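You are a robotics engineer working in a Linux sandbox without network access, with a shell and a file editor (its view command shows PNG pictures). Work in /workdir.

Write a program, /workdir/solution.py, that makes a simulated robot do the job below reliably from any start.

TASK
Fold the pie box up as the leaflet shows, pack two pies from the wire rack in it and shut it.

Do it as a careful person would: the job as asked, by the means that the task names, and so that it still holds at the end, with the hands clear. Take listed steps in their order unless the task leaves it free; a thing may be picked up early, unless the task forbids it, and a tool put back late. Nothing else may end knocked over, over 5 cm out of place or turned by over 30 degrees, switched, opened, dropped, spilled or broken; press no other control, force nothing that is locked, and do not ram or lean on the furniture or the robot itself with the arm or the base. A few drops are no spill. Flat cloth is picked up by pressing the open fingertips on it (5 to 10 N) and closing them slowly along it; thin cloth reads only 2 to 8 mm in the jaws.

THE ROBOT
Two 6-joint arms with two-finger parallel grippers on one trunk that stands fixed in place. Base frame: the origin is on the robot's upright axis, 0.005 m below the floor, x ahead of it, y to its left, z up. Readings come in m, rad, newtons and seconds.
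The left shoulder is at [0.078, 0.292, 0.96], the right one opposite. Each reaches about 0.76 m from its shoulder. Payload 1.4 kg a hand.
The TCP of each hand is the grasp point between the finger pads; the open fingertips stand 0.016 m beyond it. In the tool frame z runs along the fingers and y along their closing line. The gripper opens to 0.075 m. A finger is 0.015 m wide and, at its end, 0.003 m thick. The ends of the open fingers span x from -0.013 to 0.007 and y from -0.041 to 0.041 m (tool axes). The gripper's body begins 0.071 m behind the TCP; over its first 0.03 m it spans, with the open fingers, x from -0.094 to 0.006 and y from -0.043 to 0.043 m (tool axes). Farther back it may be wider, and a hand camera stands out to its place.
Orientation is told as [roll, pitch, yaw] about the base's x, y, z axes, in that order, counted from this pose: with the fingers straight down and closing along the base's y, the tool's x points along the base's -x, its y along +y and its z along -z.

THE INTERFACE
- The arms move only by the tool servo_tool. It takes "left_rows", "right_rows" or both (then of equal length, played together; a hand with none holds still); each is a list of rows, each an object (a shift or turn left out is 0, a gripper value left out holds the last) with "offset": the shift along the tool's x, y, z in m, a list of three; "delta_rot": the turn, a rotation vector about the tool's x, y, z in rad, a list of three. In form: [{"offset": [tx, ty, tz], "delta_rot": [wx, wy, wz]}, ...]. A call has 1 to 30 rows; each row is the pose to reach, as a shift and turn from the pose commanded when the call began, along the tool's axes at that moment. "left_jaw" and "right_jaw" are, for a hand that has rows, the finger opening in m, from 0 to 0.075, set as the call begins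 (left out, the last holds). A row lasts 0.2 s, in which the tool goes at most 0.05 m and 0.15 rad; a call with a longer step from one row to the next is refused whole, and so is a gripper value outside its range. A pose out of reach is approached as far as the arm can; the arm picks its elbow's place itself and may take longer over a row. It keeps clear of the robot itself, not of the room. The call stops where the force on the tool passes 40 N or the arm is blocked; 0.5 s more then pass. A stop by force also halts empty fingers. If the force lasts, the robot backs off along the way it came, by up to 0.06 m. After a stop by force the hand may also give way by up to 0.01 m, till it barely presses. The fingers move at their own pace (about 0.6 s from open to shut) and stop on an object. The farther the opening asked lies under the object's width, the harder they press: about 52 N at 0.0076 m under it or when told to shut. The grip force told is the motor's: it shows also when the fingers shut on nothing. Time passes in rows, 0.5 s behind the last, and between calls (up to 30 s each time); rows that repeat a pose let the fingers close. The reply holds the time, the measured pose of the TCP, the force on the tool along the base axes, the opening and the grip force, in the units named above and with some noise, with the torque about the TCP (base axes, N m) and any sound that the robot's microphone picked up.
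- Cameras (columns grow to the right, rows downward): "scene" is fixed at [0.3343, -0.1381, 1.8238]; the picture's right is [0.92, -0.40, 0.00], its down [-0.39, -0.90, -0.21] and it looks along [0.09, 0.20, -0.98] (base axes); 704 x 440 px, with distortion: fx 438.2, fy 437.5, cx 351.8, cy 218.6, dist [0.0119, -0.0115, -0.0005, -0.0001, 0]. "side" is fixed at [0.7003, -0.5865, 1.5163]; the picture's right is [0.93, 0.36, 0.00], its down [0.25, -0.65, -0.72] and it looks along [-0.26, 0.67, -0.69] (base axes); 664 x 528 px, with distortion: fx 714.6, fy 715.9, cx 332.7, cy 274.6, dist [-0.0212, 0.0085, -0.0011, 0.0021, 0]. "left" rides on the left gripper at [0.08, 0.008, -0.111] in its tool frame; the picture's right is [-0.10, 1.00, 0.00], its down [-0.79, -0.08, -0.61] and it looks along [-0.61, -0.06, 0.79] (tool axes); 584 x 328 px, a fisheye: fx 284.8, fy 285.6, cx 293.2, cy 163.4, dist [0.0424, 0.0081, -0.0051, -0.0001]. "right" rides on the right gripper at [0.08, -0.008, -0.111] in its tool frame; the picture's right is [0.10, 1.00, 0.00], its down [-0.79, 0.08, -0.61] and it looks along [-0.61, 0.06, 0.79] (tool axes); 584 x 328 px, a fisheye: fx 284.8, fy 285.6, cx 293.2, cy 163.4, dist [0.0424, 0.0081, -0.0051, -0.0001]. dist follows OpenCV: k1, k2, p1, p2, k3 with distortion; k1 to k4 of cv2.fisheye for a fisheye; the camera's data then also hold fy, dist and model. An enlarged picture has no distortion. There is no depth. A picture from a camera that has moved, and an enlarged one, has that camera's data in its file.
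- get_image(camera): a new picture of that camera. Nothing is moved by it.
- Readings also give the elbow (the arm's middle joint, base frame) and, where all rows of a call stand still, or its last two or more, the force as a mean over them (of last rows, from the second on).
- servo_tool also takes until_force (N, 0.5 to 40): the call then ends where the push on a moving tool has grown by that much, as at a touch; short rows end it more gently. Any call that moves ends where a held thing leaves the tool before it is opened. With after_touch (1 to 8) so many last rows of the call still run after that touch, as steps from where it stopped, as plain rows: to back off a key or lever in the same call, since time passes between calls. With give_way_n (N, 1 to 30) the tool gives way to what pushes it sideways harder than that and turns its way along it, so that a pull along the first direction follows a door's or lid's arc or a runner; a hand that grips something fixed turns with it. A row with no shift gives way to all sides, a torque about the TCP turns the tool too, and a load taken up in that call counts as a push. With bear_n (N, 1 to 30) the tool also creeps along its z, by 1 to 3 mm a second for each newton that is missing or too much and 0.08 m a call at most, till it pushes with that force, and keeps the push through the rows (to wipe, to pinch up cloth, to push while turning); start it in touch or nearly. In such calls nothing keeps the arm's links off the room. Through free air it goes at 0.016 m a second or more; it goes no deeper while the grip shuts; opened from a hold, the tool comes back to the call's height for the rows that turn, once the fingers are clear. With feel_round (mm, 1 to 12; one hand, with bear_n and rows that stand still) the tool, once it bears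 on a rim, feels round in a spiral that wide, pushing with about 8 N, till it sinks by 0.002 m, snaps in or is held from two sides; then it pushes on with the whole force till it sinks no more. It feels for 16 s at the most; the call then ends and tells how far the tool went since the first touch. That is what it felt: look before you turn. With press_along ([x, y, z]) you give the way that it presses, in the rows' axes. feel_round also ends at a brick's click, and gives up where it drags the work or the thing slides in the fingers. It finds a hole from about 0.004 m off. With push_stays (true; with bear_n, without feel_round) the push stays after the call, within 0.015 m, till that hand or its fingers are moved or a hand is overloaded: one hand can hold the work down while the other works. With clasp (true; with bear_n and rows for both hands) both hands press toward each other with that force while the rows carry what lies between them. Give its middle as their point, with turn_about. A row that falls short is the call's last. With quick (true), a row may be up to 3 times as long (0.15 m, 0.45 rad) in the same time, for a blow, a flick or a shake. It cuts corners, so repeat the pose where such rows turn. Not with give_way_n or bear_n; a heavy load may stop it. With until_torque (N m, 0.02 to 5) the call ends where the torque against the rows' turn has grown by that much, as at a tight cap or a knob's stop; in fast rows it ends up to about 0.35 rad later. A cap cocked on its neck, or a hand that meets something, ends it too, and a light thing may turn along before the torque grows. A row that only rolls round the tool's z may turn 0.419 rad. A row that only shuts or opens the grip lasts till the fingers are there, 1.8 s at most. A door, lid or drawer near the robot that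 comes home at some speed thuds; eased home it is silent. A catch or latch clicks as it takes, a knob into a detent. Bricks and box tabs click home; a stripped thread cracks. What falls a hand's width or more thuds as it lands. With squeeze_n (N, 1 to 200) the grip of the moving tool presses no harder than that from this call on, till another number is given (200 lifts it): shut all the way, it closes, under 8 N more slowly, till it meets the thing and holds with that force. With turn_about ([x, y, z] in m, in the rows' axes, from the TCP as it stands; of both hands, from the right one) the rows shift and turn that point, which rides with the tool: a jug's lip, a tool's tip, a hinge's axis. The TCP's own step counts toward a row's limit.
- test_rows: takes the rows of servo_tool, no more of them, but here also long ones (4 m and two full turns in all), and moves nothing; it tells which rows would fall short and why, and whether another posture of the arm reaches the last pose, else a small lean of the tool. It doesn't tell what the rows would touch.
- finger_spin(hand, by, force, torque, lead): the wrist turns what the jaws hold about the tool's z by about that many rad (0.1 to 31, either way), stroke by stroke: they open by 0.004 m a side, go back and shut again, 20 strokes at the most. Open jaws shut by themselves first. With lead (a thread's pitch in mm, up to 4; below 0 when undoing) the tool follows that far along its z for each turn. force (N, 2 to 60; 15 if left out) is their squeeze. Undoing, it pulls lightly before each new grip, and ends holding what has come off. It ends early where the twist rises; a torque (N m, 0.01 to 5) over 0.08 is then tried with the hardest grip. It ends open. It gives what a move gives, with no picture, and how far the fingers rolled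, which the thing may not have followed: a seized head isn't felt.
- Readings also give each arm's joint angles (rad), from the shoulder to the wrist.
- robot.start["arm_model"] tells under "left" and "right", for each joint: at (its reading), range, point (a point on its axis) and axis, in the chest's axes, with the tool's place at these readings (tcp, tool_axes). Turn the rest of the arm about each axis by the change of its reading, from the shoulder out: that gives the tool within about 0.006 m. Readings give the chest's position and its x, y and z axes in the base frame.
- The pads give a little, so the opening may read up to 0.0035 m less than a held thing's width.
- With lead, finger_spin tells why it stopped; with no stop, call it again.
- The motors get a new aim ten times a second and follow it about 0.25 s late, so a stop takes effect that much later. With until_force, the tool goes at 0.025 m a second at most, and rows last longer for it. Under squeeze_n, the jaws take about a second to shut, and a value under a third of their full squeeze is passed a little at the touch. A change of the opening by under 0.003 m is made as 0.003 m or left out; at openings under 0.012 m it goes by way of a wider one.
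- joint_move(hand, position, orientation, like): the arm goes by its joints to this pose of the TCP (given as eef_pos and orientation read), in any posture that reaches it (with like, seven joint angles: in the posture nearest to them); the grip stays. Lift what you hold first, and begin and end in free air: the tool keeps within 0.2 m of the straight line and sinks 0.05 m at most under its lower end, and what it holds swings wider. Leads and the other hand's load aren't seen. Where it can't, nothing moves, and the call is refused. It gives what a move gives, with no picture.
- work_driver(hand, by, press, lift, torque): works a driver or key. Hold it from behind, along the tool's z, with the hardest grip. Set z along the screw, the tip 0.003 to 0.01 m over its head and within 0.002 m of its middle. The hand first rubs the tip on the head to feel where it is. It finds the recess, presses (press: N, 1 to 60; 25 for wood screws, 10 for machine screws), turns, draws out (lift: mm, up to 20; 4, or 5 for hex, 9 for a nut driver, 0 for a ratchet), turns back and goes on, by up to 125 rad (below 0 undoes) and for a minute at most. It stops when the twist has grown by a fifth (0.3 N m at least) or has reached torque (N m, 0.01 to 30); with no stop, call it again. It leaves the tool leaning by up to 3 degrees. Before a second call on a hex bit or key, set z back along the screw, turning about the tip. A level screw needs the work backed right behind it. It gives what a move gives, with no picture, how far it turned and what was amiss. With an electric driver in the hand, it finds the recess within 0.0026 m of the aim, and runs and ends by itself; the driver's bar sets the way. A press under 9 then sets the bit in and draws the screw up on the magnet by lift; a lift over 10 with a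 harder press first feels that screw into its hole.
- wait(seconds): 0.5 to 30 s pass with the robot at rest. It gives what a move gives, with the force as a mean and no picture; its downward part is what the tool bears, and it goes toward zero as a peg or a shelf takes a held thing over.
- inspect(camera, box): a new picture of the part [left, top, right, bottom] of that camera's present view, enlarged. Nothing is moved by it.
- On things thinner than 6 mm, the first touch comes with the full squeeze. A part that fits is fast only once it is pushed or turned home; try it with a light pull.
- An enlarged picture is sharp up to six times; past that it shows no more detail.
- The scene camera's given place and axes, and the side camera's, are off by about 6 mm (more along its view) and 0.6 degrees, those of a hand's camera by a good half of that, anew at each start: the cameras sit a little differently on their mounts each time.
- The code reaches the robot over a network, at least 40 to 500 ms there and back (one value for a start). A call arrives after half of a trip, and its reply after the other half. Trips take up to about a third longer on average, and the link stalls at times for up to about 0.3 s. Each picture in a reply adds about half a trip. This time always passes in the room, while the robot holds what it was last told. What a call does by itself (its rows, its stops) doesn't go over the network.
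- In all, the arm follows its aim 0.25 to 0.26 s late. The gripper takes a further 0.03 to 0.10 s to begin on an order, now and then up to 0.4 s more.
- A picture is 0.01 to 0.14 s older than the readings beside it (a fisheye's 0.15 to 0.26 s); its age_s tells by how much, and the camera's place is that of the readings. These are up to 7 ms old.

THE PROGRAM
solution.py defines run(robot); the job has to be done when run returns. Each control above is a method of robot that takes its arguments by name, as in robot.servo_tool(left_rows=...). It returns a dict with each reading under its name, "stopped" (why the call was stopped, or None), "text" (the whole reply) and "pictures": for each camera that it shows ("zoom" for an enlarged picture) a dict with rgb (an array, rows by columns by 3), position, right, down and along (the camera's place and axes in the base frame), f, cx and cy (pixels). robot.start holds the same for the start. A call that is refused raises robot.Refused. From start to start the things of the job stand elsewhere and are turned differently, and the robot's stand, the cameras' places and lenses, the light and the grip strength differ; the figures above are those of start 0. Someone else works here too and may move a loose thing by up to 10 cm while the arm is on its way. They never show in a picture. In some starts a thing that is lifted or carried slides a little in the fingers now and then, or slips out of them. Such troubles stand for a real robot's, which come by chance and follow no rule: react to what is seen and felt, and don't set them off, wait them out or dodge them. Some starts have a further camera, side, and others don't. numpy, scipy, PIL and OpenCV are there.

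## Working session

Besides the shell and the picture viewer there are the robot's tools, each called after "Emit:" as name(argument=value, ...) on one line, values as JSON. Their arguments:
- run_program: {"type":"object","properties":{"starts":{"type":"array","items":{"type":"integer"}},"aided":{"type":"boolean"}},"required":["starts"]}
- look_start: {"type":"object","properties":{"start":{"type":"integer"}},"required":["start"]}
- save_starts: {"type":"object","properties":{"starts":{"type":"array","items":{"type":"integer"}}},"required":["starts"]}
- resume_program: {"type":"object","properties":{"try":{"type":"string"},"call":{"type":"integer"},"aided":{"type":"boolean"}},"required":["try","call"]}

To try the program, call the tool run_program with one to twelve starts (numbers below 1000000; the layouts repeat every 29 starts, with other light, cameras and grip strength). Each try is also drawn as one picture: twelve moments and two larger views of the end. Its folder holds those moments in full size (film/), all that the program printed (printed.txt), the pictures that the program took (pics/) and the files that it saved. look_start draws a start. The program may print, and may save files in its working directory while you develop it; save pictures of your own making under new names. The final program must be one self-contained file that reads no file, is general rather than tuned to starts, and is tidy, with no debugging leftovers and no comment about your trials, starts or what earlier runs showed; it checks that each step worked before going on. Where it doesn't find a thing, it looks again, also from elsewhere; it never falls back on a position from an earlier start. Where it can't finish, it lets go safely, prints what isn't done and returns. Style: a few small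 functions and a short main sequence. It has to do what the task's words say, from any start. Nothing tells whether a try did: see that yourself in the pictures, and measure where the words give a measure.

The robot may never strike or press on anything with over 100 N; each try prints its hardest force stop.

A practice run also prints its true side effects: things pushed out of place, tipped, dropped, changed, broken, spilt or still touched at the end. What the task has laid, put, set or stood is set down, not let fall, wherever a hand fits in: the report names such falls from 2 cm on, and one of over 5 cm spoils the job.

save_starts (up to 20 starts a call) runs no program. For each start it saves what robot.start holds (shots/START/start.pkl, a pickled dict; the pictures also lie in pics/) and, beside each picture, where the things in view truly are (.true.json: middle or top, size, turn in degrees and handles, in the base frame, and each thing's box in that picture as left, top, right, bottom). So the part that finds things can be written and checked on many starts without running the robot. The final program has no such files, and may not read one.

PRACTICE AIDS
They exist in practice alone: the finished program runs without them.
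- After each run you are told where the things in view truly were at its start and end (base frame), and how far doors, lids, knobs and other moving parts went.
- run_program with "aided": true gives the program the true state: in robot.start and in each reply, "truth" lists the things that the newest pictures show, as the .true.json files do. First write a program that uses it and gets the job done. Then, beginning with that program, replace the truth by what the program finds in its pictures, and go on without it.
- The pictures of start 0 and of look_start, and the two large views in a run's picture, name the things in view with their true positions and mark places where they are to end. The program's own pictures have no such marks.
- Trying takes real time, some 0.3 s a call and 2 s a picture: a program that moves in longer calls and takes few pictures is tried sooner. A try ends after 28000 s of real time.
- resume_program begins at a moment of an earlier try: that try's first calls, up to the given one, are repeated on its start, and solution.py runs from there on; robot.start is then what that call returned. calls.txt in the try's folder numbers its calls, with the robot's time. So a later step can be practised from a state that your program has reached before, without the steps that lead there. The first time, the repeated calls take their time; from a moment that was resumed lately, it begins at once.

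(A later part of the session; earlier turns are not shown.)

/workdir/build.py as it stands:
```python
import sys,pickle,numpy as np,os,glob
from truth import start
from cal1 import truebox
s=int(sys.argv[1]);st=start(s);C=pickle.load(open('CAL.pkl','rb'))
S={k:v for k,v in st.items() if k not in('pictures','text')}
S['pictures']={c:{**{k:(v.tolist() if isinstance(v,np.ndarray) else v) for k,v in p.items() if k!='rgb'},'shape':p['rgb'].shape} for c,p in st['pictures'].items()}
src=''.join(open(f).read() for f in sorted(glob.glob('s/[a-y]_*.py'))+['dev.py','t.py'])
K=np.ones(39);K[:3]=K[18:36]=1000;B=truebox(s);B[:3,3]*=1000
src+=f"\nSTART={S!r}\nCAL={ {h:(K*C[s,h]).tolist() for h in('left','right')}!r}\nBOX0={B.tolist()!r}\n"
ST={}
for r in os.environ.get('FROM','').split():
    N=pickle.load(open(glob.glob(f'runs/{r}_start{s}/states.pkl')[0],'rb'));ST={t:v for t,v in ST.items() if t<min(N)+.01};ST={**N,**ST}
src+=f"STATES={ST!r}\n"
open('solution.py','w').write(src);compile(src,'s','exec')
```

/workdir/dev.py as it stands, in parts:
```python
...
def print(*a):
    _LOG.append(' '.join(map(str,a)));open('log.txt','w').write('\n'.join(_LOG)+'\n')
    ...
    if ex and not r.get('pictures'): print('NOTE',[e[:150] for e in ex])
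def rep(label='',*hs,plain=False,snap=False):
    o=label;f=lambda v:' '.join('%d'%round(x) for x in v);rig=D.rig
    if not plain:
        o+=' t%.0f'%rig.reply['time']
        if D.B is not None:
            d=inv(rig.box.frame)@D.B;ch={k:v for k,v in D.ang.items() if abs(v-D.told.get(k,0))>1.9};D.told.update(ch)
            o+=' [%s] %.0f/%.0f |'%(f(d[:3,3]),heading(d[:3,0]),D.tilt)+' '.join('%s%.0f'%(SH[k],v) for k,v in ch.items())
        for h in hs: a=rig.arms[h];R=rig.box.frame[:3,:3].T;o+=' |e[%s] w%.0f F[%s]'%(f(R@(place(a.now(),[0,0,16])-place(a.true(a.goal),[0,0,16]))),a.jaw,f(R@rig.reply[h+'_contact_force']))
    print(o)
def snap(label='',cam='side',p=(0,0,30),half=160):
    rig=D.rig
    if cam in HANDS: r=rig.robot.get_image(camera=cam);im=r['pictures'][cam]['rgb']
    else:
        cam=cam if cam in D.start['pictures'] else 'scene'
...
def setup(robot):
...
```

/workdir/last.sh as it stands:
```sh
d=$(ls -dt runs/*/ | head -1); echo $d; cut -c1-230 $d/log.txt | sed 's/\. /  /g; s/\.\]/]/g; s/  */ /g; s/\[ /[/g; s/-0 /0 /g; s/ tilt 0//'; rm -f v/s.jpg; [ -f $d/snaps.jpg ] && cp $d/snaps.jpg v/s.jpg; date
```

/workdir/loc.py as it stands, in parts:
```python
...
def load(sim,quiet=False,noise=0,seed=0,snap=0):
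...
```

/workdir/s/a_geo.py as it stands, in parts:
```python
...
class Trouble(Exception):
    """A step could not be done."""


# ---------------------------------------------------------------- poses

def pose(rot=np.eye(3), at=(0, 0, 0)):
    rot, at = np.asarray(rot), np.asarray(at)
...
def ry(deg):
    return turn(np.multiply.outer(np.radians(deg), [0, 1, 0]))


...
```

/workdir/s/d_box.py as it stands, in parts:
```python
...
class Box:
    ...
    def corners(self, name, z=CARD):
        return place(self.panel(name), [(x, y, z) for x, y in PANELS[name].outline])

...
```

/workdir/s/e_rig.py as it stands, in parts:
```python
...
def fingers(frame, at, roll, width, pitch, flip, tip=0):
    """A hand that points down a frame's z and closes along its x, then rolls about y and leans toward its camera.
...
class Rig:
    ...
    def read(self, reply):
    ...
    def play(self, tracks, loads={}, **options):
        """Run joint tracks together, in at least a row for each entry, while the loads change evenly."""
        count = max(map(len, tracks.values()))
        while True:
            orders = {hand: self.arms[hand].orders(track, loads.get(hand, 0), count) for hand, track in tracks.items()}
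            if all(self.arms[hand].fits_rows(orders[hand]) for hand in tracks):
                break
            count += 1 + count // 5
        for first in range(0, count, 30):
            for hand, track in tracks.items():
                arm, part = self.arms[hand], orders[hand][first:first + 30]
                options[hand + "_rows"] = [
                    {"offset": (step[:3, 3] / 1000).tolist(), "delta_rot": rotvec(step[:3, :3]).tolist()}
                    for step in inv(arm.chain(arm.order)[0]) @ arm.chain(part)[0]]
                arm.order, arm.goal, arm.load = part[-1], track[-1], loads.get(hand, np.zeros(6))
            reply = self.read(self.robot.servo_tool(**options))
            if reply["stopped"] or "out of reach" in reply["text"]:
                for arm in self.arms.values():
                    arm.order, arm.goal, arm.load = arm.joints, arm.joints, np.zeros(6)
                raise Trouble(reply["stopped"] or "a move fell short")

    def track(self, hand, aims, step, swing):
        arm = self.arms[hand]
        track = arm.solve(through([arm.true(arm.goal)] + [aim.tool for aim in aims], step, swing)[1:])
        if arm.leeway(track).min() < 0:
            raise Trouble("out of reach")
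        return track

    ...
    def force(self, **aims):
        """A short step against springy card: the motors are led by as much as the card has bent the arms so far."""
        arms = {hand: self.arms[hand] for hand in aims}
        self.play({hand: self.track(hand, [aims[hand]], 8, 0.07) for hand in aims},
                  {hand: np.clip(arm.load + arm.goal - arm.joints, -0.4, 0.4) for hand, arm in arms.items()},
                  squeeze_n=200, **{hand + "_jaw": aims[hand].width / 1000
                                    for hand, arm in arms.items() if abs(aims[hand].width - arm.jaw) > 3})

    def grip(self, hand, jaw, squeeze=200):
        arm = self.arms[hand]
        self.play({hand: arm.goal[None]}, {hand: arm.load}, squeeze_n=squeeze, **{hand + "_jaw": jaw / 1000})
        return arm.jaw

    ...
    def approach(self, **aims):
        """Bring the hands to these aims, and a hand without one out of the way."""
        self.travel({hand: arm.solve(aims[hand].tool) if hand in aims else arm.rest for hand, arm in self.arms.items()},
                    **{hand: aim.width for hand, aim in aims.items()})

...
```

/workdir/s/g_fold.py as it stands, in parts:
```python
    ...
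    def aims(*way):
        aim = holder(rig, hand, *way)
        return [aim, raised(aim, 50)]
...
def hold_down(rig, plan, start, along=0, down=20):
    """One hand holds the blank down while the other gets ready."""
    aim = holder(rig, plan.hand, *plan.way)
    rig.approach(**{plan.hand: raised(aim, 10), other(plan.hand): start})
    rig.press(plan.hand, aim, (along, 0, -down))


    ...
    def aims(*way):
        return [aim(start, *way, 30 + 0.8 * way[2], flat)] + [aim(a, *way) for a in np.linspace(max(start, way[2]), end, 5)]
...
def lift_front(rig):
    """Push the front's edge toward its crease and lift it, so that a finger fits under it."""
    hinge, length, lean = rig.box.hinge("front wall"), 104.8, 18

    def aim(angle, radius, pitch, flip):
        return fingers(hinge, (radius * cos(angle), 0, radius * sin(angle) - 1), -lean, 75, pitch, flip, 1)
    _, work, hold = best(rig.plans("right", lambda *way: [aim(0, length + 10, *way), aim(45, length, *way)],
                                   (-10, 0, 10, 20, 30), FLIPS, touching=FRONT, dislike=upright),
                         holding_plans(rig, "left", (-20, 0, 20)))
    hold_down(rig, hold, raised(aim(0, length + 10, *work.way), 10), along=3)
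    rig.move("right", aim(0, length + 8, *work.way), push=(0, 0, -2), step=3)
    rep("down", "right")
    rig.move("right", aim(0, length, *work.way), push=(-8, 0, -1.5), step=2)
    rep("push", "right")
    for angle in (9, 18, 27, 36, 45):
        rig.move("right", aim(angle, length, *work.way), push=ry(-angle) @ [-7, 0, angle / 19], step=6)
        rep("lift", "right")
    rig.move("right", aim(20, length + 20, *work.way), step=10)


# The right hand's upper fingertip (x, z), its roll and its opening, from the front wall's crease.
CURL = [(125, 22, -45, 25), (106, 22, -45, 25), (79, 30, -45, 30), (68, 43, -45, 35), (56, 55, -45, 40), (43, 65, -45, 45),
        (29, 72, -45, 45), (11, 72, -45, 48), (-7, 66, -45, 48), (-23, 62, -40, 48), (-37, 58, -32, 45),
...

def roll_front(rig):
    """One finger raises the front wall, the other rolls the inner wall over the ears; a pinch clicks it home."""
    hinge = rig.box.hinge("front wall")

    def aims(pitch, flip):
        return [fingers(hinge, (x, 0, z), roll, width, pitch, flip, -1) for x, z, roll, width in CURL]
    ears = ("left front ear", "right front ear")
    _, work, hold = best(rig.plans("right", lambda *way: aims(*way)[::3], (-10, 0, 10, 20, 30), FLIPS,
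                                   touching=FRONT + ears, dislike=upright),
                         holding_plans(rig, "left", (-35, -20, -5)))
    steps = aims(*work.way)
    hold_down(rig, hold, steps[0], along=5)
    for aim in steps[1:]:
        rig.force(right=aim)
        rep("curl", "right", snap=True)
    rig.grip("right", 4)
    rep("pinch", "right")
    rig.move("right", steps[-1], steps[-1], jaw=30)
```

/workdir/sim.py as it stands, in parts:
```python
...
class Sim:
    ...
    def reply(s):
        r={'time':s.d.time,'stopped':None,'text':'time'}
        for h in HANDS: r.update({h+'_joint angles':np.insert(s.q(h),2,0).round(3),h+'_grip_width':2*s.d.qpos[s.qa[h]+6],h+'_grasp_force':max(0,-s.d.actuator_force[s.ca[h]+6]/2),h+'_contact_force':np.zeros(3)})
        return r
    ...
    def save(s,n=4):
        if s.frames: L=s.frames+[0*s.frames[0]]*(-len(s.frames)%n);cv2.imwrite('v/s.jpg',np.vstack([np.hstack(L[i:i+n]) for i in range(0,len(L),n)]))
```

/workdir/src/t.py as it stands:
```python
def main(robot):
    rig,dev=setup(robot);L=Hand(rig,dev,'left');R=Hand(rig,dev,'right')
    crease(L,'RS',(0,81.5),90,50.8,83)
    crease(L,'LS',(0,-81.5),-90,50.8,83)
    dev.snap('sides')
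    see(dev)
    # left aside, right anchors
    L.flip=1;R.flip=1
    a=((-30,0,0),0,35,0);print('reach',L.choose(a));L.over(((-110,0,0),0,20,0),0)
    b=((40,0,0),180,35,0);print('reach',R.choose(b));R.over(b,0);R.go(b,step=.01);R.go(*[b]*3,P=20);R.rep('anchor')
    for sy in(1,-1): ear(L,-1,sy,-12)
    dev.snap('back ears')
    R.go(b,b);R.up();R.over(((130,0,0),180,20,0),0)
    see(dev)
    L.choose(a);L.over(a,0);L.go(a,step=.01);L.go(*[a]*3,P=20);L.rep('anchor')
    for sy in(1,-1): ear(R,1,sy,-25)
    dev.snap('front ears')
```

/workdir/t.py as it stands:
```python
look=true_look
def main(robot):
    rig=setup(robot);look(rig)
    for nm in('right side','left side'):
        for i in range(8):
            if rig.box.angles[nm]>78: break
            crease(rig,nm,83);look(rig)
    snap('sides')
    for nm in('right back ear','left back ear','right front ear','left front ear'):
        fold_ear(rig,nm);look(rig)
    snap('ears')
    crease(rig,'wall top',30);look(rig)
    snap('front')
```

Emit:
run_program(starts=[1], aided=true)

```text
start 1: the program ran to its end; ended at 479 s after 190 calls; force stops 0; side effects: none; picture: runs/032_start1/film.png
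truly, at the start (base frame, m): pie box middle [0.352, 0.151, 0.725], turned 23.0 degrees; pie middle [0.383, -0.16, 0.751], turned -173.0 degrees; pie box inside top [0.351, 0.152, 0.726], turned 23.0 degrees; pie middle [0.471, -0.155, 0.751], turned -180.0 degrees; wire rack middle [0.427, -0.157, 0.73], turned 93.0 degrees; pie box inner wall middle [0.41, 0.01, 0.725], turned to -0.0 degrees (shut 90.0, open 0.0); pie box wall top middle [0.399, 0.036, 0.725], turned to -0.0 degrees (shut 90.0, open 0.0); pie box left front ear middle [0.289, 0.022, 0.725], turned to -0.0 degrees (shut 90.0, open 0.0); pie box back wall middle [0.315, 0.238, 0.725], turned to -0.0 degrees (shut 90.0, open 0.0); pie box left back ear middle [0.217, 0.197, 0.725], turned to 0.0 degrees (shut 90.0, open 0.0); pie box left side middle [0.253, 0.109, 0.725], turned to 0.0 degrees (shut 90.0, open 0.0); pie box front wall middle [0.388, 0.063, 0.725], turned to -0.0 degrees (shut 90.0, open 0.0); pie box lid middle [0.281, 0.321, 0.725], turned to 0.0 degrees (shut 90.0, open 0.0); pie box left lid wing middle [0.191, 0.287, 0.725], turned to 0.0 degrees (shut 90.0, open 0.0); pie box right back ear middle [0.415, 0.279, 0.725], turned to 0.0 degrees (shut 90.0, open 0.0); pie box right side middle [0.451, 0.192, 0.725], turned to -0.0 degrees (shut 90.0, open 0.0)
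truly, at the end (base frame, m): pie box middle [0.346, 0.14, 0.725], turned 18.0 degrees; pie middle [0.383, -0.16, 0.751], turned -173.0 degrees; pie box inside top [0.346, 0.142, 0.727], turned 18.0 degrees; pie middle [0.471, -0.155, 0.751], turned -180.0 degrees; napkin middle [0.351, -0.435, 0.745], its own corners [[0.298, -0.457, 0.726], [0.361, -0.526, 0.729], [0.409, -0.491, 0.727], [0.353, -0.308, 0.726]], 28% lying open; pie box lid flap middle [0.264, 0.396, 0.725], turned to 0.0 degrees (shut 90.0, open 0.0); pie box lid middle [0.29, 0.316, 0.725], turned to 0.0 degrees (shut 90.0, open 0.0); pie box right lid wing middle [0.381, 0.348, 0.725], turned to 0.2 degrees (shut 90.0, open 0.0); pie box left lid wing middle [0.197, 0.289, 0.725], turned to 0.1 degrees (shut 90.0, open 0.0); pie box right back ear middle [0.38, 0.226, 0.755], turned to 78.1 degrees (shut 90.0, open 0.0); pie box back wall middle [0.317, 0.23, 0.725], turned to -0.0 degrees (shut 90.0, open 0.0); pie box left back ear middle [0.268, 0.19, 0.756], turned to 78.8 degrees (shut 90.0, open 0.0); wire rack middle [0.427, -0.157, 0.73], turned 93.0 degrees; pie box right side middle [0.428, 0.166, 0.75], turned to 80.5 degrees (shut 90.0, open 0.0); pie box left side middle [0.264, 0.114, 0.75], turned to 78.5 degrees (shut 90.0, open 0.0); teal t-shirt middle [0.45, 0.777, 0.747], its own corners (two of the hem, then the upper outer ends) [[0.36, 0.763, 0.725], [0.426, 0.7, 0.739], [0.499, 0.686, 0.734], [0.421, 0.88, 0.725]], the middle of its top edge [0.554, 0.737, 0.738], 24% lying open
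truly, parts that move: pie box inner wall turns from 90 (shut) to 0 (open) degrees: -0 at the start, -0.2 to 1.1 on the way, -0.2 at the end; pie box wall top turns from 90 (shut) to 0 (open) degrees: -0 at the start, -0.1 to 0.8 on the way, 0.6 at the end; pie box left front ear turns from 90 (shut) to 0 (open) degrees: -0 at the start, -5.2 to 137.7 on the way, 75.9 at the end; pie box back wall turns from 90 (shut) to 0 (open) degrees: -0 at the start, -5.7 to 0.4 on the way, -0 at the end; pie box left back ear turns from 90 (shut) to 0 (open) degrees: 0 at the start, -5.1 to 137.6 on the way, 78.8 at the end; pie box left side turns from 90 (shut) to 0 (open) degrees: 0 at the start, 0 to 137.1 on the way, 78.5 at the end; pie box front wall turns from 90 (shut) to 0 (open) degrees: -0 at the start, -0.9 to 1.2 on the way, -0 at the end; pie box lid turns from 90 (shut) to 0 (open) degrees: 0 at the start, 0 to 4.3 on the way, 0 at the end
```

```bash
cd /workdir && sh last.sh
```

```text
runs/032_start1/
look t5 [0 0 0] -0/0 |
plan 0.08 [('l', 0.08, (0, 1))]
lifted t26 [1 -1 0] -1/0 |RS9 |e[-2 -8 -2] w60 F[1 1 15]
look t36 [0 0 0] -0/0 |
plan 0.28 [('l', 0.28, (0, 1))]
bent t60 [-1 1 0] -0/0 |RS62 |e[1 1 0] w45 F[0 1 10]
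look t71 [0 0 0] 0/0 |RS29
plan 0.28 [('l', 0.28, (0, 1))]
bent t92 [-2 6 0] -1/0 |RS118 |e[-2 -6 -6] w16 F[2 0 9]
look t103 [0 0 0] 0/0 |RS65
plan 0.13 [('l', 0.13, (0, 1))]
over 145 w29 t129 [0 1 0] 0/0 |RS137 RB-5 RF-6 |e[-1 5 0] w31 F[0 3 14]
look t143 [0 0 0] -0/0 |RS80 RB-1 RF-1
plan 0.09 [('l', 0.09, (0, -1))]
lifted t164 [1 -1 0] -0/0 |LS32 |e[-2 3 0] w63 F[-2 -3 21]
look t174 [0 0 0] -0/0 |LS11
plan 0.27 [('l', 0.27, (0, -1))]
bent t198 [0 -2 0] -0/0 |LS62 |e[-3 -1 0] w46 F[-3 -5 9]
look t209 [0 0 0] -0/0 |LS30
plan 0.27 [('l', 0.27, (0, -1))]
bent t234 [2 -8 1] -0/0 |LS135 |e[2 8 -12] w2 F[-1 -1 6]
look t245 [0 0 0] 0/0 |LS72
plan 0.12 [('l', 0.12, (0, -1))]
over 145 w29 t271 [0 -3 0] 0/0 |LS137 LF-5 LB-5 |e[-1 -8 0] w31 F[-1 -5 14]
look t287 [0 0 0] 0/0 |LS81 LF-1 LB-1
plan 0.04 [('l', 0.0, (0, 1, 0)), ('r', 0.04, (160, 0, -45, 0, 0))]
ready t300 [0 0 0] 0/0 | |e[0 -1 1] w30 F[-1 0 1]
shut t303 [0 0 1] 0/0 |RS84 |e[-1 0 0] w2 F[2 5 1]
turned t314 [0 0 0] 0/0 |RB138 |e[-1 -1 0] w2 F[0 1 2]
look t325 [0 0 1] 0/0 |RS81 RB78
plan 0.56 [('l', 0.48, (-10, 1, 25)), ('r', 0.07, (160, 0, 0, 18, 15))]
plan 49.49 [('r', 36.02, (10, 1, 45)), ('l', 0.04, (95, 0, 90, 0, 0))]
ready t341 [0 0 1] 0/0 | |e[0 -2 -1] w50 F[1 0 2]
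shut t344 [0 -1 3] 0/1 |LS84 LB25 |e[0 -1 2] w2 F[0 2 -4]
turned t353 [0 -1 1] 0/0 |LB138 |e[0 0 0] w2 F[-3 -1 1]
look t365 [0 0 1] 0/0 |LS81 LB79
plan 4.16 [('l', 0.25, (-10, -1, 25)), ('r', 0.08, (160, 0, -90, 18, 0))]
ready t380 [-1 0 1] 0/0 | |e[0 1 2] w50 F[0 1 2]
shut t384 [-1 1 0] 0/0 |RS84 RF24 |e[-1 1 0] w2 F[3 5 0]
turned t392 [-1 4 0] -1/0 |RS81 RF130 |e[4 1 2] w2 F[6 7 -1]
look t405 [0 0 0] 0/0 |RF74
plan 1.62 [('l', 0.59, (10, -1, 25)), ('r', 0.08, (160, 0, 45, 18, 30))]
plan 0.26 [('r', 0.2, (0, -1, 25)), ('l', 0.05, (-200, 0, -90, 0, 15))]
ready t420 [0 0 0] 0/0 | |e[1 1 1] w50 F[0 2 2]
shut t423 [0 -1 1] -1/1 |LS83 LF26 |e[-1 1 -1] w2 F[2 -4 1]
turned t431 [0 -1 2] -1/1 |LF138 BW-6 LID4 |e[-8 4 0] w2 F[-2 0 0]
look t444 [0 0 0] 0/0 |LS81 LF78 BW-1 LID1
plan 1.65 [('r', 1.65, (20, -1))]
lifted t467 [1 0 0] 0/0 |LS79 RS91 RF78 |e[-7 -12 -9] w31 F[3 -5 17]
look t478 [0 0 1] 0/0 |RS80 LF76 RF73
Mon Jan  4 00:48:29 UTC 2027
```

View /workdir/v/s.jpg

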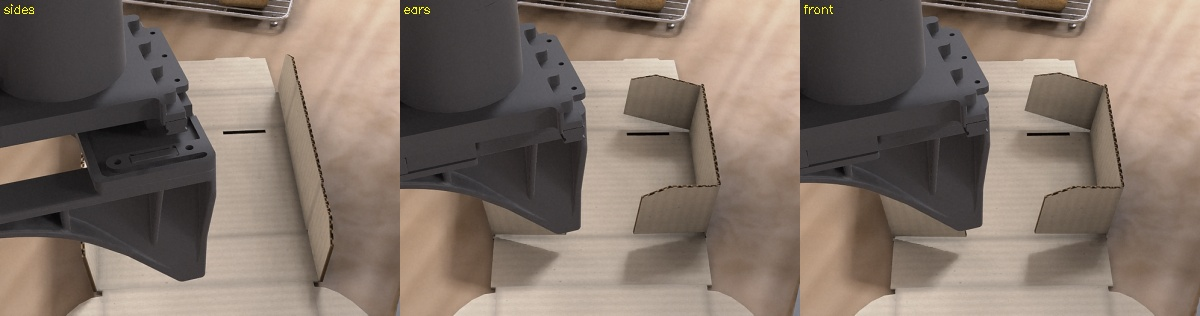

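```bash
cd /workdir && tail -22 runs/032_start1/calls.txt | cut -c1-200
```

```text
169 422.8 s servo_tool
170 427.5 s servo_tool
171 431.4 s wait
172 434.2 s servo_tool
173 435.8 s servo_tool
174 437.7 s servo_tool
175 443.7 s servo_tool
176 444.2 s get_image
177 444.9 s inspect
178 446.4 s servo_tool
179 452.2 s servo_tool
180 453.3 s servo_tool
181 455.1 s servo_tool
182 456.8 s servo_tool
183 462.8 s servo_tool
184 466.6 s servo_tool
185 468.6 s servo_tool
186 470.8 s servo_tool
187 472.6 s servo_tool
188 477.7 s servo_tool
189 478.1 s get_image
190 478.7 s inspect
```

```bash
cd /workdir
python3 - <<'E'
s=open('/workdir/s/g_fold.py').read()
s=s.replace("CURL = [(125, 22, -45, 25), (106, 22, -45, 25), (79, 30, -45, 30),","CURL = [(118, 5, -45, 0), (100, 5, -45, 0), (88, 16, -45, 15), (79, 30, -45, 30),")
open('/workdir/s/g_fold.py','w').write(s)
E
cat > x.py <<'E'
from loc import *
sim=Sim(1,rest=dict(RS=80,LS=80,RF=75,LF=75,RB=75,LB=75,WT=10,IW=10));G,rig=load(sim,snap=2)
sim.views=[dict(az=8,el=12,at=(.07,0,.06),sc=1200,hide=('rightcam','rightstalk','right1','right2','right0','LS'))]
G['roll_front'](rig);rig.approach();G['rep']('rest')
sim.save();print({k:round(v) for k,v in sim.peak.items() if v>3 and 'f1' not in k[1] and 'f-1' not in k[1] and k[0]!='table'})
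E
python3 x.py
```

```text
plan 1.07 [('r', 0.4, (30, -1)), ('l', 0.11, (-20, 0, 45, -18, 15))]
curl t11 [0 0 0] -0/0 | |e[0 1 3] w-0 |base:lf1 25
curl t12 [0 0 0] -0/0 |WT14 IW14 |e[10 3 -2] w15 |base:lf1 24 IW:rf1 3
curl t14 [0 0 0] 0/0 |FW9 WT20 IW20 |e[4 5 1] w30 |base:lf1 33 IW:rf1 3
curl t15 [0 0 0] -0/0 |FW19 |e[4 2 -2] w35 |base:lf1 35 IW:rf1 4
curl t16 [0 0 0] -0/0 |FW33 WT23 |e[1 1 1] w40 |base:lf1 35 IW:rf1 4
curl t17 [0 0 0] -0/0 |FW44 |e[1 1 0] w45 |base:lf1 35 IW:rf1 5
curl t18 [0 0 0] -0/0 |FW55 WT25 IW22 LS78 LF80 RS78 RF80 |e[0 1 0] w45 |base:lf1 35 IW:rf1 5
curl t19 [0 0 0] -0/0 |FW67 WT28 IW25 LF84 RF84 |e[-1 1 4] w48 |base:lf1 37 IW:rf1 5
curl t21 [0 0 0] -0/0 |FW81 WT30 LF87 RF87 |e[-4 2 8] w48 |base:lf1 8 IW:rf1 6
curl t22 [-3 0 0] 0/0 |WT43 IW34 |e[-7 2 9] w48 |base:lf1 41 IW:rf1 6
curl t23 [-4 1 0] 0/0 |FW85 WT46 IW38 LS81 RS81 |e[0 2 6] w45 |base:lf1 36 IW:rf1 7
curl t24 [-6 1 0] 0/0 |WT53 IW48 |e[-2 3 3] w45 |base:lf1 42 IW:LF 11 IW:RF 10 IW:rf1 10
curl t25 [-8 1 0] 1/0 |WT57 IW53 LS84 RS84 |e[-6 4 6] w45 |base:lf1 36 FW:rf-1 2 IW:LF 4 IW:RF 4 IW:rf1 8
curl t27 [-9 1 0] 0/0 |WT61 IW58 LF89 RF89 |e[-7 4 8] w41 |base:lf1 31 IW:LF 3 IW:RF 3 IW:rf1 9
curl t28 [-9 1 0] 0/0 |IW64 |e[-8 4 12] w37 |base:lf1 30 FW:LF 1 FW:RF 1 FW:rf-1 9 IW:LF 4 IW:RF 4 IW:rf1 10
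curl t29 [-9 2 0] 1/0 |FW88 WT67 IW73 LS87 RS87 |e[-10 6 9] w31 |base:lf1 35 FW:LF 2 FW:RF 2 FW:rf-1 11 WT:LF 7 WT:RF 7 IW:LF 5 IW:RF 5 IW:rf1 11
curl t29 [-10 2 0] 1/0 |WT74 IW78 |e[-10 6 9] w24 |base:lf1 32 FW:LF 3 FW:RF 3 FW:rf-1 7 WT:LF 6 WT:RF 6 IW:LF 6 IW:RF 6 IW:rf1 14
curl t30 [-9 1 0] 0/0 |WT82 IW86 |e[-10 6 0] w17 |base:lf1 29 FW:LF 4 FW:RF 4 FW:rf-1 7 WT:LF 6 WT:RF 6 IW:LF 5 IW:RF 5 IW:rf1 12
curl t31 [-6 0 0] -0/0 |FW90 WT90 IW90 LS89 RS89 CLICK |e[-6 -3 -11] w11 |base:lf1 24 WT:LF 3 WT:RF 3 IW:rf1 9
pinch t32 [-4 -1 0] 0/0 | |e[-3 -4 -11] w10 |base:lf1 22 FW:rf-1 23 WT:LF 3 WT:RF 3 IW:LF 3 IW:RF 3 IW:rf1 31
rest t41 [-5 -2 0] -0/0 | |WT:LF 2 WT:RF 2
{('FW', 'LF'): 6, ('FW', 'RF'): 6, ('IW', 'LF'): 11, ('IW', 'RF'): 11, ('WT', 'LF'): 9, ('WT', 'RF'): 9}
```

View /workdir/v/s.jpg

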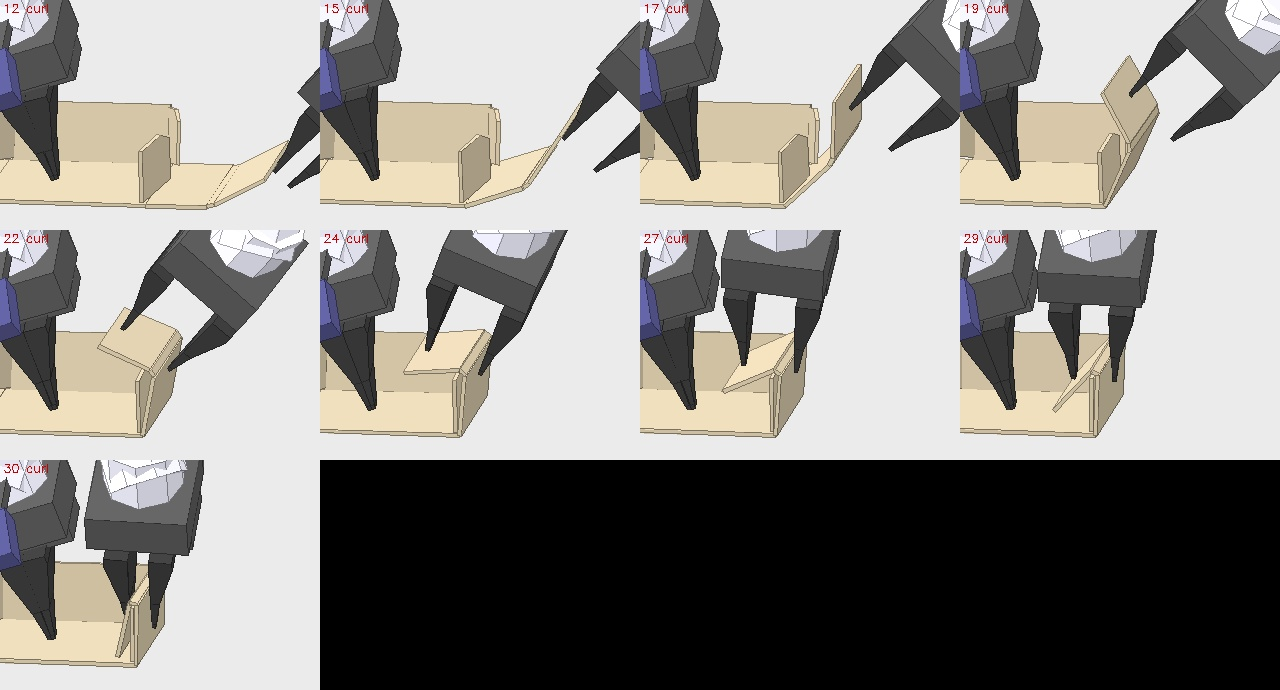

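```bash
cd /workdir && python3 - <<'E'
s=open('/workdir/s/g_fold.py').read()
s=s.replace("push=ry(-angle) @ [-7, 0, angle / 19]","push=ry(-angle) @ [-5, 0, angle / 19]").replace("push=(-8, 0, -1.5)","push=(-6, 0, -1.5)")
s=s.replace("hold_down(rig, hold, steps[0], along=5)","hold_down(rig, hold, steps[0], along=5, down=16)")
open('/workdir/s/g_fold.py','w').write(s)
s=open('/workdir/dev.py').read()
s=s.replace("def rep(label='',*hs,plain=False,snap=False):","SNAP=[0,0]\ndef rep(label='',*hs,plain=False,**k):").replace("    print(o)\n","    print(o)\n    if k.get('snap') and SNAP[0]:\n        SNAP[1]+=1\n        if SNAP[1]%SNAP[0]==0: snap(label,**SNAP[2])\n")
open('/workdir/dev.py','w').write(s)
E
cat > t.py <<'E'
look=true_look
def main(robot):
    rig=setup(robot)
    SNAP[:]=[3,0,dict(p=(70,0,40),half=120)]
    lift_front(rig);look(rig)
    if rig.box.corners('inner wall')[1,2]-rig.box.frame[2,2+1]>9:
        roll_front(rig);look(rig)
    snap('front')
E
FROM=032 python3 build.py 1
```

```text
(no output)
```

Emit:
resume_program(try="032_start1", call=177, aided=true)

```text
start 1: the program ran to its end; ended at 517 s after 40 calls; force stops 0; side effects: pie box front is still touched; pie box inner is still touched; picture: runs/033_start1/film.png
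truly, at the start (base frame, m): pie box middle [0.352, 0.151, 0.725], turned 23.0 degrees; pie middle [0.383, -0.16, 0.751], turned -173.0 degrees; pie box inside top [0.351, 0.152, 0.726], turned 23.0 degrees; pie middle [0.471, -0.155, 0.751], turned -180.0 degrees; wire rack middle [0.427, -0.157, 0.73], turned 93.0 degrees; pie box inner wall middle [0.41, 0.01, 0.725], turned to -0.0 degrees (shut 90.0, open 0.0); pie box wall top middle [0.399, 0.036, 0.725], turned to -0.0 degrees (shut 90.0, open 0.0); pie box left front ear middle [0.289, 0.022, 0.725], turned to -0.0 degrees (shut 90.0, open 0.0); pie box back wall middle [0.315, 0.238, 0.725], turned to -0.0 degrees (shut 90.0, open 0.0); pie box left back ear middle [0.217, 0.197, 0.725], turned to 0.0 degrees (shut 90.0, open 0.0); pie box left side middle [0.253, 0.109, 0.725], turned to 0.0 degrees (shut 90.0, open 0.0); pie box front wall middle [0.388, 0.063, 0.725], turned to -0.0 degrees (shut 90.0, open 0.0); pie box lid middle [0.281, 0.321, 0.725], turned to 0.0 degrees (shut 90.0, open 0.0); pie box left lid wing middle [0.191, 0.287, 0.725], turned to 0.0 degrees (shut 90.0, open 0.0); pie box right back ear middle [0.415, 0.279, 0.725], turned to 0.0 degrees (shut 90.0, open 0.0); pie box right side middle [0.451, 0.192, 0.725], turned to -0.0 degrees (shut 90.0, open 0.0)
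truly, at the end (base frame, m): pie box middle [0.343, 0.142, 0.725], turned 17.0 degrees; pie middle [0.383, -0.16, 0.751], turned -173.0 degrees; pie box inside top [0.343, 0.144, 0.726], turned 17.0 degrees; pie middle [0.471, -0.155, 0.751], turned -180.0 degrees; pie box wall top middle [0.356, 0.102, 0.769], turned to 90.3 degrees (shut 90.0, open 0.0); pie box inner wall middle [0.349, 0.124, 0.753], turned to 7.8 degrees (shut 90.0, open 0.0); pie box front wall middle [0.361, 0.088, 0.748], turned to 117.4 degrees (shut 90.0, open 0.0); pie box back wall middle [0.315, 0.233, 0.725], turned to 0.0 degrees (shut 90.0, open 0.0); pie box right back ear middle [0.395, 0.234, 0.762], turned to 78.0 degrees (shut 90.0, open 0.0); pie box right front ear middle [0.443, 0.135, 0.749], turned to 166.7 degrees (shut 90.0, open 0.0); pie box left back ear middle [0.25, 0.188, 0.762], turned to 78.8 degrees (shut 90.0, open 0.0); pie box left front ear middle [0.266, 0.079, 0.749], turned to 166.7 degrees (shut 90.0, open 0.0); pie box right side middle [0.437, 0.172, 0.745], turned to 50.8 degrees (shut 90.0, open 0.0); pie box left side middle [0.25, 0.113, 0.745], turned to 50.8 degrees (shut 90.0, open 0.0); pie box lid middle [0.288, 0.318, 0.725], turned to -0.0 degrees (shut 90.0, open 0.0); pie box right lid wing middle [0.379, 0.35, 0.725], turned to 0.2 degrees (shut 90.0, open 0.0)
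truly, parts that move: pie box inner wall turns from 90 (shut) to 0 (open) degrees: -0 at the start, -0 to 11.6 on the way, 7.8 at the end; pie box wall top turns from 90 (shut) to 0 (open) degrees: -0 at the start, -0.1 to 90.3 on the way, 90.3 at the end; pie box left front ear turns from 90 (shut) to 0 (open) degrees: -0 at the start, -5.2 to 166.7 on the way, 166.7 at the end; pie box back wall turns from 90 (shut) to 0 (open) degrees: -0 at the start, -5.7 to 0.4 on the way, 0 at the end; pie box left back ear turns from 90 (shut) to 0 (open) degrees: 0 at the start, -5.1 to 137.6 on the way, 78.8 at the end; pie box left side turns from 90 (shut) to 0 (open) degrees: 0 at the start, 0 to 137.1 on the way, 50.8 at the end; pie box front wall turns from 90 (shut) to 0 (open) degrees: -0 at the start, -0.9 to 117.7 on the way, 117.4 at the end; pie box lid turns from 90 (shut) to 0 (open) degrees: 0 at the start, 0 to 4.3 on the way, -0 at the end
```

```bash
cd /workdir && sh last.sh
```

```text
runs/033_start1/
resume 444.9 443.7
plan 0.13 [('r', 0.06, (0, -1)), ('l', 0.06, (-20, 0, -45, 0, 30))]
down t460 [0 0 0] 0/0 |LS81 RS80 LB79 RB78 LF78 RF74 |e[3 0 2] w75 F[2 -5 4]
push t461 [0 0 0] 0/0 | |e[-4 1 4] w75 F[9 -10 2]
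lift t463 [0 0 0] 0/0 |FW5 WT2 |e[-3 1 -1] w75 F[5 1 -3]
lift t464 [0 0 0] 0/0 |FW9 WT6 IW6 |e[-3 0 -3] w75 F[5 -1 -3]
lift t466 [0 0 0] 0/0 |FW14 WT10 IW9 |e[-2 1 -3] w75 F[5 0 -2]
lift t468 [0 0 0] 0/0 |FW21 WT13 IW11 |e[-2 1 -3] w75 F[6 -4 -1]
lift t469 [0 0 0] 0/0 |FW31 |e[-3 0 -4] w75 F[3 5 -2]
look t479 [0 0 0] -0/0 |FW10 WT0 IW0
plan 0.97 [('r', 0.23, (0, -1)), ('l', 0.09, (-20, 0, 45, -18, 15))]
curl t494 [0 0 0] -0/0 | |e[0 -1 0] w0 F[1 2 -1]
curl t495 [-1 0 0] -0/0 |FW13 |e[7 0 -3] w15 F[4 6 -3]
curl t497 [-1 0 0] -0/0 |FW20 WT4 IW3 |e[5 1 -4] w30 F[4 2 -2]
curl t499 [-1 0 0] -0/0 |FW30 WT8 IW7 |e[1 2 3] w34 F[3 0 0]
curl t500 [-1 0 0] -0/0 |FW34 WT10 IW9 |e[4 2 -3] w40 F[3 3 -1]
curl t501 [-1 0 0] -0/0 |RS77 RF77 FW51 WT7 IW5 |e[-1 0 -4] w45 F[3 0 -2]
curl t503 [-1 0 0] -0/0 |LS78 LF82 RF81 FW63 |e[0 0 -1] w45 F[1 10 -6]
curl t505 [-1 0 0] -0/0 |RS75 LF85 RF85 FW75 |e[2 -1 0] w45 F[3 0 0]
curl t506 [-1 0 0] -0/0 |LF94 RF93 FW91 |e[-1 -1 7] w45 F[4 -6 2]
curl t508 [-1 0 0] 1/0 |LS76 LF119 RF113 FW96 WT9 |e[9 3 6] w45 F[8 0 3]
curl t510 [-1 0 0] -0/0 |LS68 RS68 LF151 RF152 FW106 WT16 IW7 |e[10 3 5] w45 F[12 -7 6]
curl t512 [-1 0 0] -0/0 |LS62 RS62 LF153 FW111 WT48 |e[4 3 7] w45 F[8 2 6]
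curl t514 [-1 0 0] -0/0 |LS54 RS54 LF155 RF155 FW115 WT66 IW10 |e[-22 1 2] w45 F[5 -1 6]
curl t515 [-1 0 0] -0/0 |LS52 RS52 LF160 RF160 FW118 WT75 |e[-21 1 3] w42 F[2 0 4]
NOTE ['stopped in row 2 (right hand): the held thing left the tool; the commanded pose is now the measured one']
EXC Trouble('stopped in row 2 (right hand): the held thing left the tool; the commanded pose is now the measured one') [('run', 761), ('main', 770), ('roll_front', 694), ('force', 429), ('play', 410)]
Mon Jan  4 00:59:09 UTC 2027
```

View /workdir/v/s.jpg

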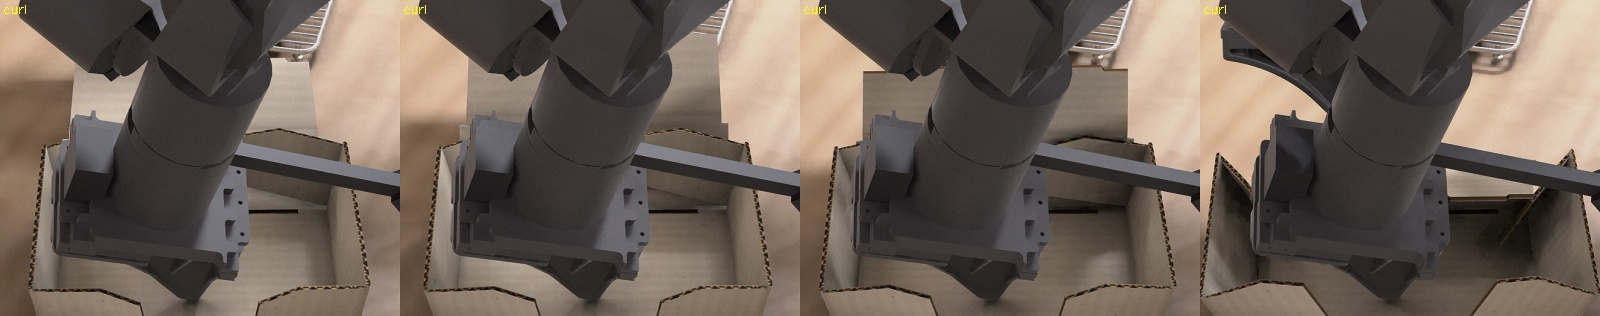

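```bash
cd /workdir && python3 - <<'E'
s=open('/workdir/s/g_fold.py').read()
a=s.index('CURL = [');b=s.index('def roll_front')
s=s[:a]+'''CURL = [(118, 5, -45, 0), (98, 5, -45, 0), (88, 25, -45, 15), (74, 52, -45, 30), (55, 72, -45, 40), (33, 83, -45, 48),
        (12, 86, -45, 48), (-8, 82, -45, 48), (-22, 73, -42, 48), (-30, 60, -33, 48), (-34, 49, -22, 44),
        (-35, 40, -12, 44), (-35, 32, -5, 40), (-32, 25, 0, 36), (-27, 21, 0, 29), (-21, 18, 0, 23), (-14, 18, 0, 16),
        (-9, 18, 0, 10)]


'''+s[b:]
open('/workdir/s/g_fold.py','w').write(s)
s=open('/workdir/s/e_rig.py').read()
s=s.replace('''                for arm in self.arms.values():
                    arm.order, arm.goal, arm.load = arm.joints, arm.joints, np.zeros(6)
                raise Trouble(reply["stopped"] or "a move fell short")
''','''                for arm in map(self.arms.get, tracks):
                    arm.order, arm.goal, arm.load = arm.joints, arm.joints, np.zeros(6)
                rep("stop", "left", "right")
                raise (Slip if "left the tool" in reply["text"] else Trouble)(reply["stopped"] or "a move fell short")
''')
a=s.index('        arms = {hand: self.arms[hand] for hand in aims}');b=s.index('    def grip')
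s=s[:a]+'''        arms = {hand: self.arms[hand] for hand in aims}
        loads = {hand: np.clip(arm.load + arm.goal - arm.joints, -0.4, 0.4) for hand, arm in arms.items()}
        for _ in range(3):
            with suppress(Slip):
                return self.play({hand: self.track(hand, [aims[hand]], 8, 0.07) for hand in aims}, loads, squeeze_n=200,
                                 **{hand + "_jaw": aims[hand].width / 1000
                                    for hand, arm in arms.items() if abs(aims[hand].width - arm.jaw) > 3})

'''+s[b:]
open('/workdir/s/e_rig.py','w').write(s)
s=open('/workdir/s/a_geo.py').read()
s=s.replace('''done."""
''','''done."""


class Slip(Trouble):
    """Something has left the fingers."""
''',1)
open('/workdir/s/a_geo.py','w').write(s)
E
sed -i 's/WT=10,IW=10/FW=10/' x.py; python3 x.py; grep -n get_image runs/033_start1/calls.txt | tail -2
cat > t.py <<'E'
look=true_look
def main(robot):
    rig=setup(robot)
    roll_front(rig);look(rig)
    snap('front',cam='scene');snap('front')
E
FROM="032 033" python3 build.py 1
```

```text
plan 0.72 [('r', 0.39, (30, -1)), ('l', 0.11, (-20, 0, 45, -18, 15))]
curl t11 [0 0 0] 0/0 | |e[5 2 1] w-0 |base:lf1 24
curl t12 [0 0 0] 0/0 |FW14 WT3 IW3 |e[12 4 -4] w15 |base:lf1 31 IW:rf1 5
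curl t14 [0 0 0] 0/0 |FW30 WT13 IW11 |e[-1 6 4] w30 |base:lf1 31 IW:rf1 6
curl t15 [0 0 0] -0/0 |FW44 |e[2 1 -1] w40 |base:lf1 32 IW:rf1 4
curl t16 [0 0 0] -0/0 |FW56 WT20 IW14 LS78 LF80 RS78 RF80 |e[2 0 -1] w48 |base:lf1 32 IW:rf1 5
curl t18 [0 0 0] -0/0 |FW66 WT25 IW18 LF83 RF83 |e[0 0 1] w48 |base:lf1 33 IW:rf1 4
curl t19 [0 0 0] -0/0 |FW75 WT31 IW23 LF86 RF86 |e[-1 0 3] w48 |base:lf1 9 IW:rf1 5
curl t20 [0 0 0] -0/0 |FW82 WT36 IW27 LF88 RF88 |e[-4 0 6] w48 |base:lf1 31 IW:rf1 5
curl t21 [-2 0 0] 0/0 |FW84 WT43 IW34 LS80 RS80 |e[-7 1 9] w48 |base:lf1 31 FW:rf-1 3 IW:rf1 6
curl t23 [-7 1 0] 0/0 |FW82 WT51 IW45 |e[-6 3 9] w45 |base:lf1 30 FW:rf-1 3 IW:LF 2 IW:RF 2 IW:rf1 7
curl t24 [-8 2 0] 1/0 |WT54 IW53 LS84 RS84 |e[-10 4 10] w45 |base:lf1 28 FW:RF 2 FW:rf-1 3 IW:LF 3 IW:RF 7 IW:rf1 9
curl t25 [-9 2 0] 1/0 |FW86 WT60 IW58 |e[-9 4 9] w40 |base:lf1 25 FW:LF 2 IW:LF 6 IW:RF 4 IW:rf1 10
curl t26 [-9 2 0] 0/0 |IW65 LS86 RS86 |e[-9 4 13] w37 |base:lf1 25 FW:LF 2 FW:RF 2 FW:rf-1 9 IW:LF 6 IW:RF 6 IW:rf1 11
curl t27 [-9 2 0] 0/0 |FW88 WT65 IW76 |e[-8 6 7] w31 |base:lf1 30 FW:LF 2 FW:RF 2 FW:rf-1 10 WT:LF 2 WT:RF 10 IW:LF 5 IW:RF 11 IW:rf1 12
curl t28 [-9 2 0] 1/0 |WT73 IW79 LF90 RF90 |e[-9 7 8] w24 |base:lf1 26 FW:LF 3 FW:RF 3 FW:rf-1 6 WT:LF 6 WT:RF 6 IW:LF 8 IW:RF 8 IW:rf1 14
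curl t29 [-9 2 0] 1/0 |WT79 IW87 LS88 RS88 |e[-10 7 3] w18 |base:lf1 22 FW:LF 4 FW:RF 4 FW:rf-1 8 WT:LF 10 WT:RF 10 IW:LF 8 IW:RF 8 IW:rf1 14
curl t30 [-9 2 0] 0/0 |WT84 IW92 |e[-9 8 1] w12 |base:lf1 19 FW:rf-1 8 WT:LF 7 WT:RF 7 IW:LF 6 IW:RF 6 IW:rf1 14
pinch t31 [-6 2 0] 0/0 |FW90 WT90 |e[-5 7 1] w10 |base:lf1 17 FW:rf-1 23 WT:LF 3 WT:RF 3 IW:LF 2 IW:RF 2 IW:rf1 33
rest t39 [-2 0 0] -1/0 | |WT:LF 2 WT:RF 2
{('FW', 'LF'): 4, ('FW', 'RF'): 4, ('IW', 'RF'): 14, ('IW', 'LF'): 18, ('WT', 'LF'): 13, ('WT', 'RF'): 13}
176:176 444.2 s get_image
193:193 479.5 s get_image
```

Emit:
resume_program(try="033_start1", call=193, aided=true)

```text
start 1: the program ran to its end; ended at 532 s after 30 calls; force stops 0; side effects: none; picture: runs/034_start1/film.png
truly, at the start (base frame, m): pie box middle [0.352, 0.151, 0.725], turned 23.0 degrees; pie middle [0.383, -0.16, 0.751], turned -173.0 degrees; pie box inside top [0.351, 0.152, 0.726], turned 23.0 degrees; pie middle [0.471, -0.155, 0.751], turned -180.0 degrees; wire rack middle [0.427, -0.157, 0.73], turned 93.0 degrees; pie box inner wall middle [0.41, 0.01, 0.725], turned to -0.0 degrees (shut 90.0, open 0.0); pie box wall top middle [0.399, 0.036, 0.725], turned to -0.0 degrees (shut 90.0, open 0.0); pie box left front ear middle [0.289, 0.022, 0.725], turned to -0.0 degrees (shut 90.0, open 0.0); pie box back wall middle [0.315, 0.238, 0.725], turned to -0.0 degrees (shut 90.0, open 0.0); pie box left back ear middle [0.217, 0.197, 0.725], turned to 0.0 degrees (shut 90.0, open 0.0); pie box left side middle [0.253, 0.109, 0.725], turned to 0.0 degrees (shut 90.0, open 0.0); pie box front wall middle [0.388, 0.063, 0.725], turned to -0.0 degrees (shut 90.0, open 0.0); pie box lid middle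 [0.281, 0.321, 0.725], turned to 0.0 degrees (shut 90.0, open 0.0); pie box left lid wing middle [0.191, 0.287, 0.725], turned to 0.0 degrees (shut 90.0, open 0.0); pie box right back ear middle [0.415, 0.279, 0.725], turned to 0.0 degrees (shut 90.0, open 0.0); pie box right side middle [0.451, 0.192, 0.725], turned to -0.0 degrees (shut 90.0, open 0.0)
truly, at the end (base frame, m): pie box middle [0.345, 0.141, 0.725], turned 18.0 degrees; pie middle [0.383, -0.16, 0.751], turned -173.0 degrees; pie box inside top [0.344, 0.143, 0.727], turned 18.0 degrees; pie middle [0.471, -0.155, 0.751], turned -180.0 degrees; napkin middle [0.351, -0.435, 0.745], its own corners [[0.298, -0.457, 0.726], [0.361, -0.526, 0.729], [0.409, -0.491, 0.727], [0.353, -0.308, 0.726]], 28% lying open; pie box lid flap middle [0.262, 0.397, 0.725], turned to 0.0 degrees (shut 90.0, open 0.0); pie box lid middle [0.288, 0.316, 0.725], turned to -0.0 degrees (shut 90.0, open 0.0); pie box right lid wing middle [0.378, 0.349, 0.725], turned to 0.2 degrees (shut 90.0, open 0.0); pie box left lid wing middle [0.196, 0.29, 0.725], turned to 0.1 degrees (shut 90.0, open 0.0); pie box right back ear middle [0.388, 0.23, 0.761], turned to 78.0 degrees (shut 90.0, open 0.0); pie box back wall middle [0.315, 0.231, 0.725], turned to -0.0 degrees (shut 90.0, open 0.0); pie box left back ear middle [0.257, 0.188, 0.761], turned to 78.8 degrees (shut 90.0, open 0.0); wire rack middle [0.427, -0.157, 0.73], turned 93.0 degrees; pie box right side middle [0.433, 0.17, 0.748], turned to 62.4 degrees (shut 90.0, open 0.0); pie box left side middle [0.256, 0.112, 0.748], turned to 62.3 degrees (shut 90.0, open 0.0); pie box right front ear middle [0.436, 0.13, 0.753], turned to 156.8 degrees (shut 90.0, open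 0.0)
truly, parts that move: pie box inner wall turns from 90 (shut) to 0 (open) degrees: -0 at the start, -0.8 to 11.6 on the way, 4.5 at the end; pie box wall top turns from 90 (shut) to 0 (open) degrees: -0 at the start, -0 to 159.8 on the way, 155.7 at the end; pie box left front ear turns from 90 (shut) to 0 (open) degrees: -0 at the start, -0 to 172 on the way, 156.7 at the end; pie box back wall turns from 90 (shut) to 0 (open) degrees: -0 at the start, -1.3 to 1 on the way, -0 at the end; pie box left back ear turns from 90 (shut) to 0 (open) degrees: 0 at the start, 0 to 78.8 on the way, 78.8 at the end; pie box left side turns from 90 (shut) to 0 (open) degrees: 0 at the start, 0 to 80.9 on the way, 62.3 at the end; pie box front wall turns from 90 (shut) to 0 (open) degrees: -0 at the start, -0 to 109.3 on the way, 72 at the end; pie box lid turns from 90 (shut) to 0 (open) degrees: 0 at the start, 0 to 1 on the way, -0 at the end
```

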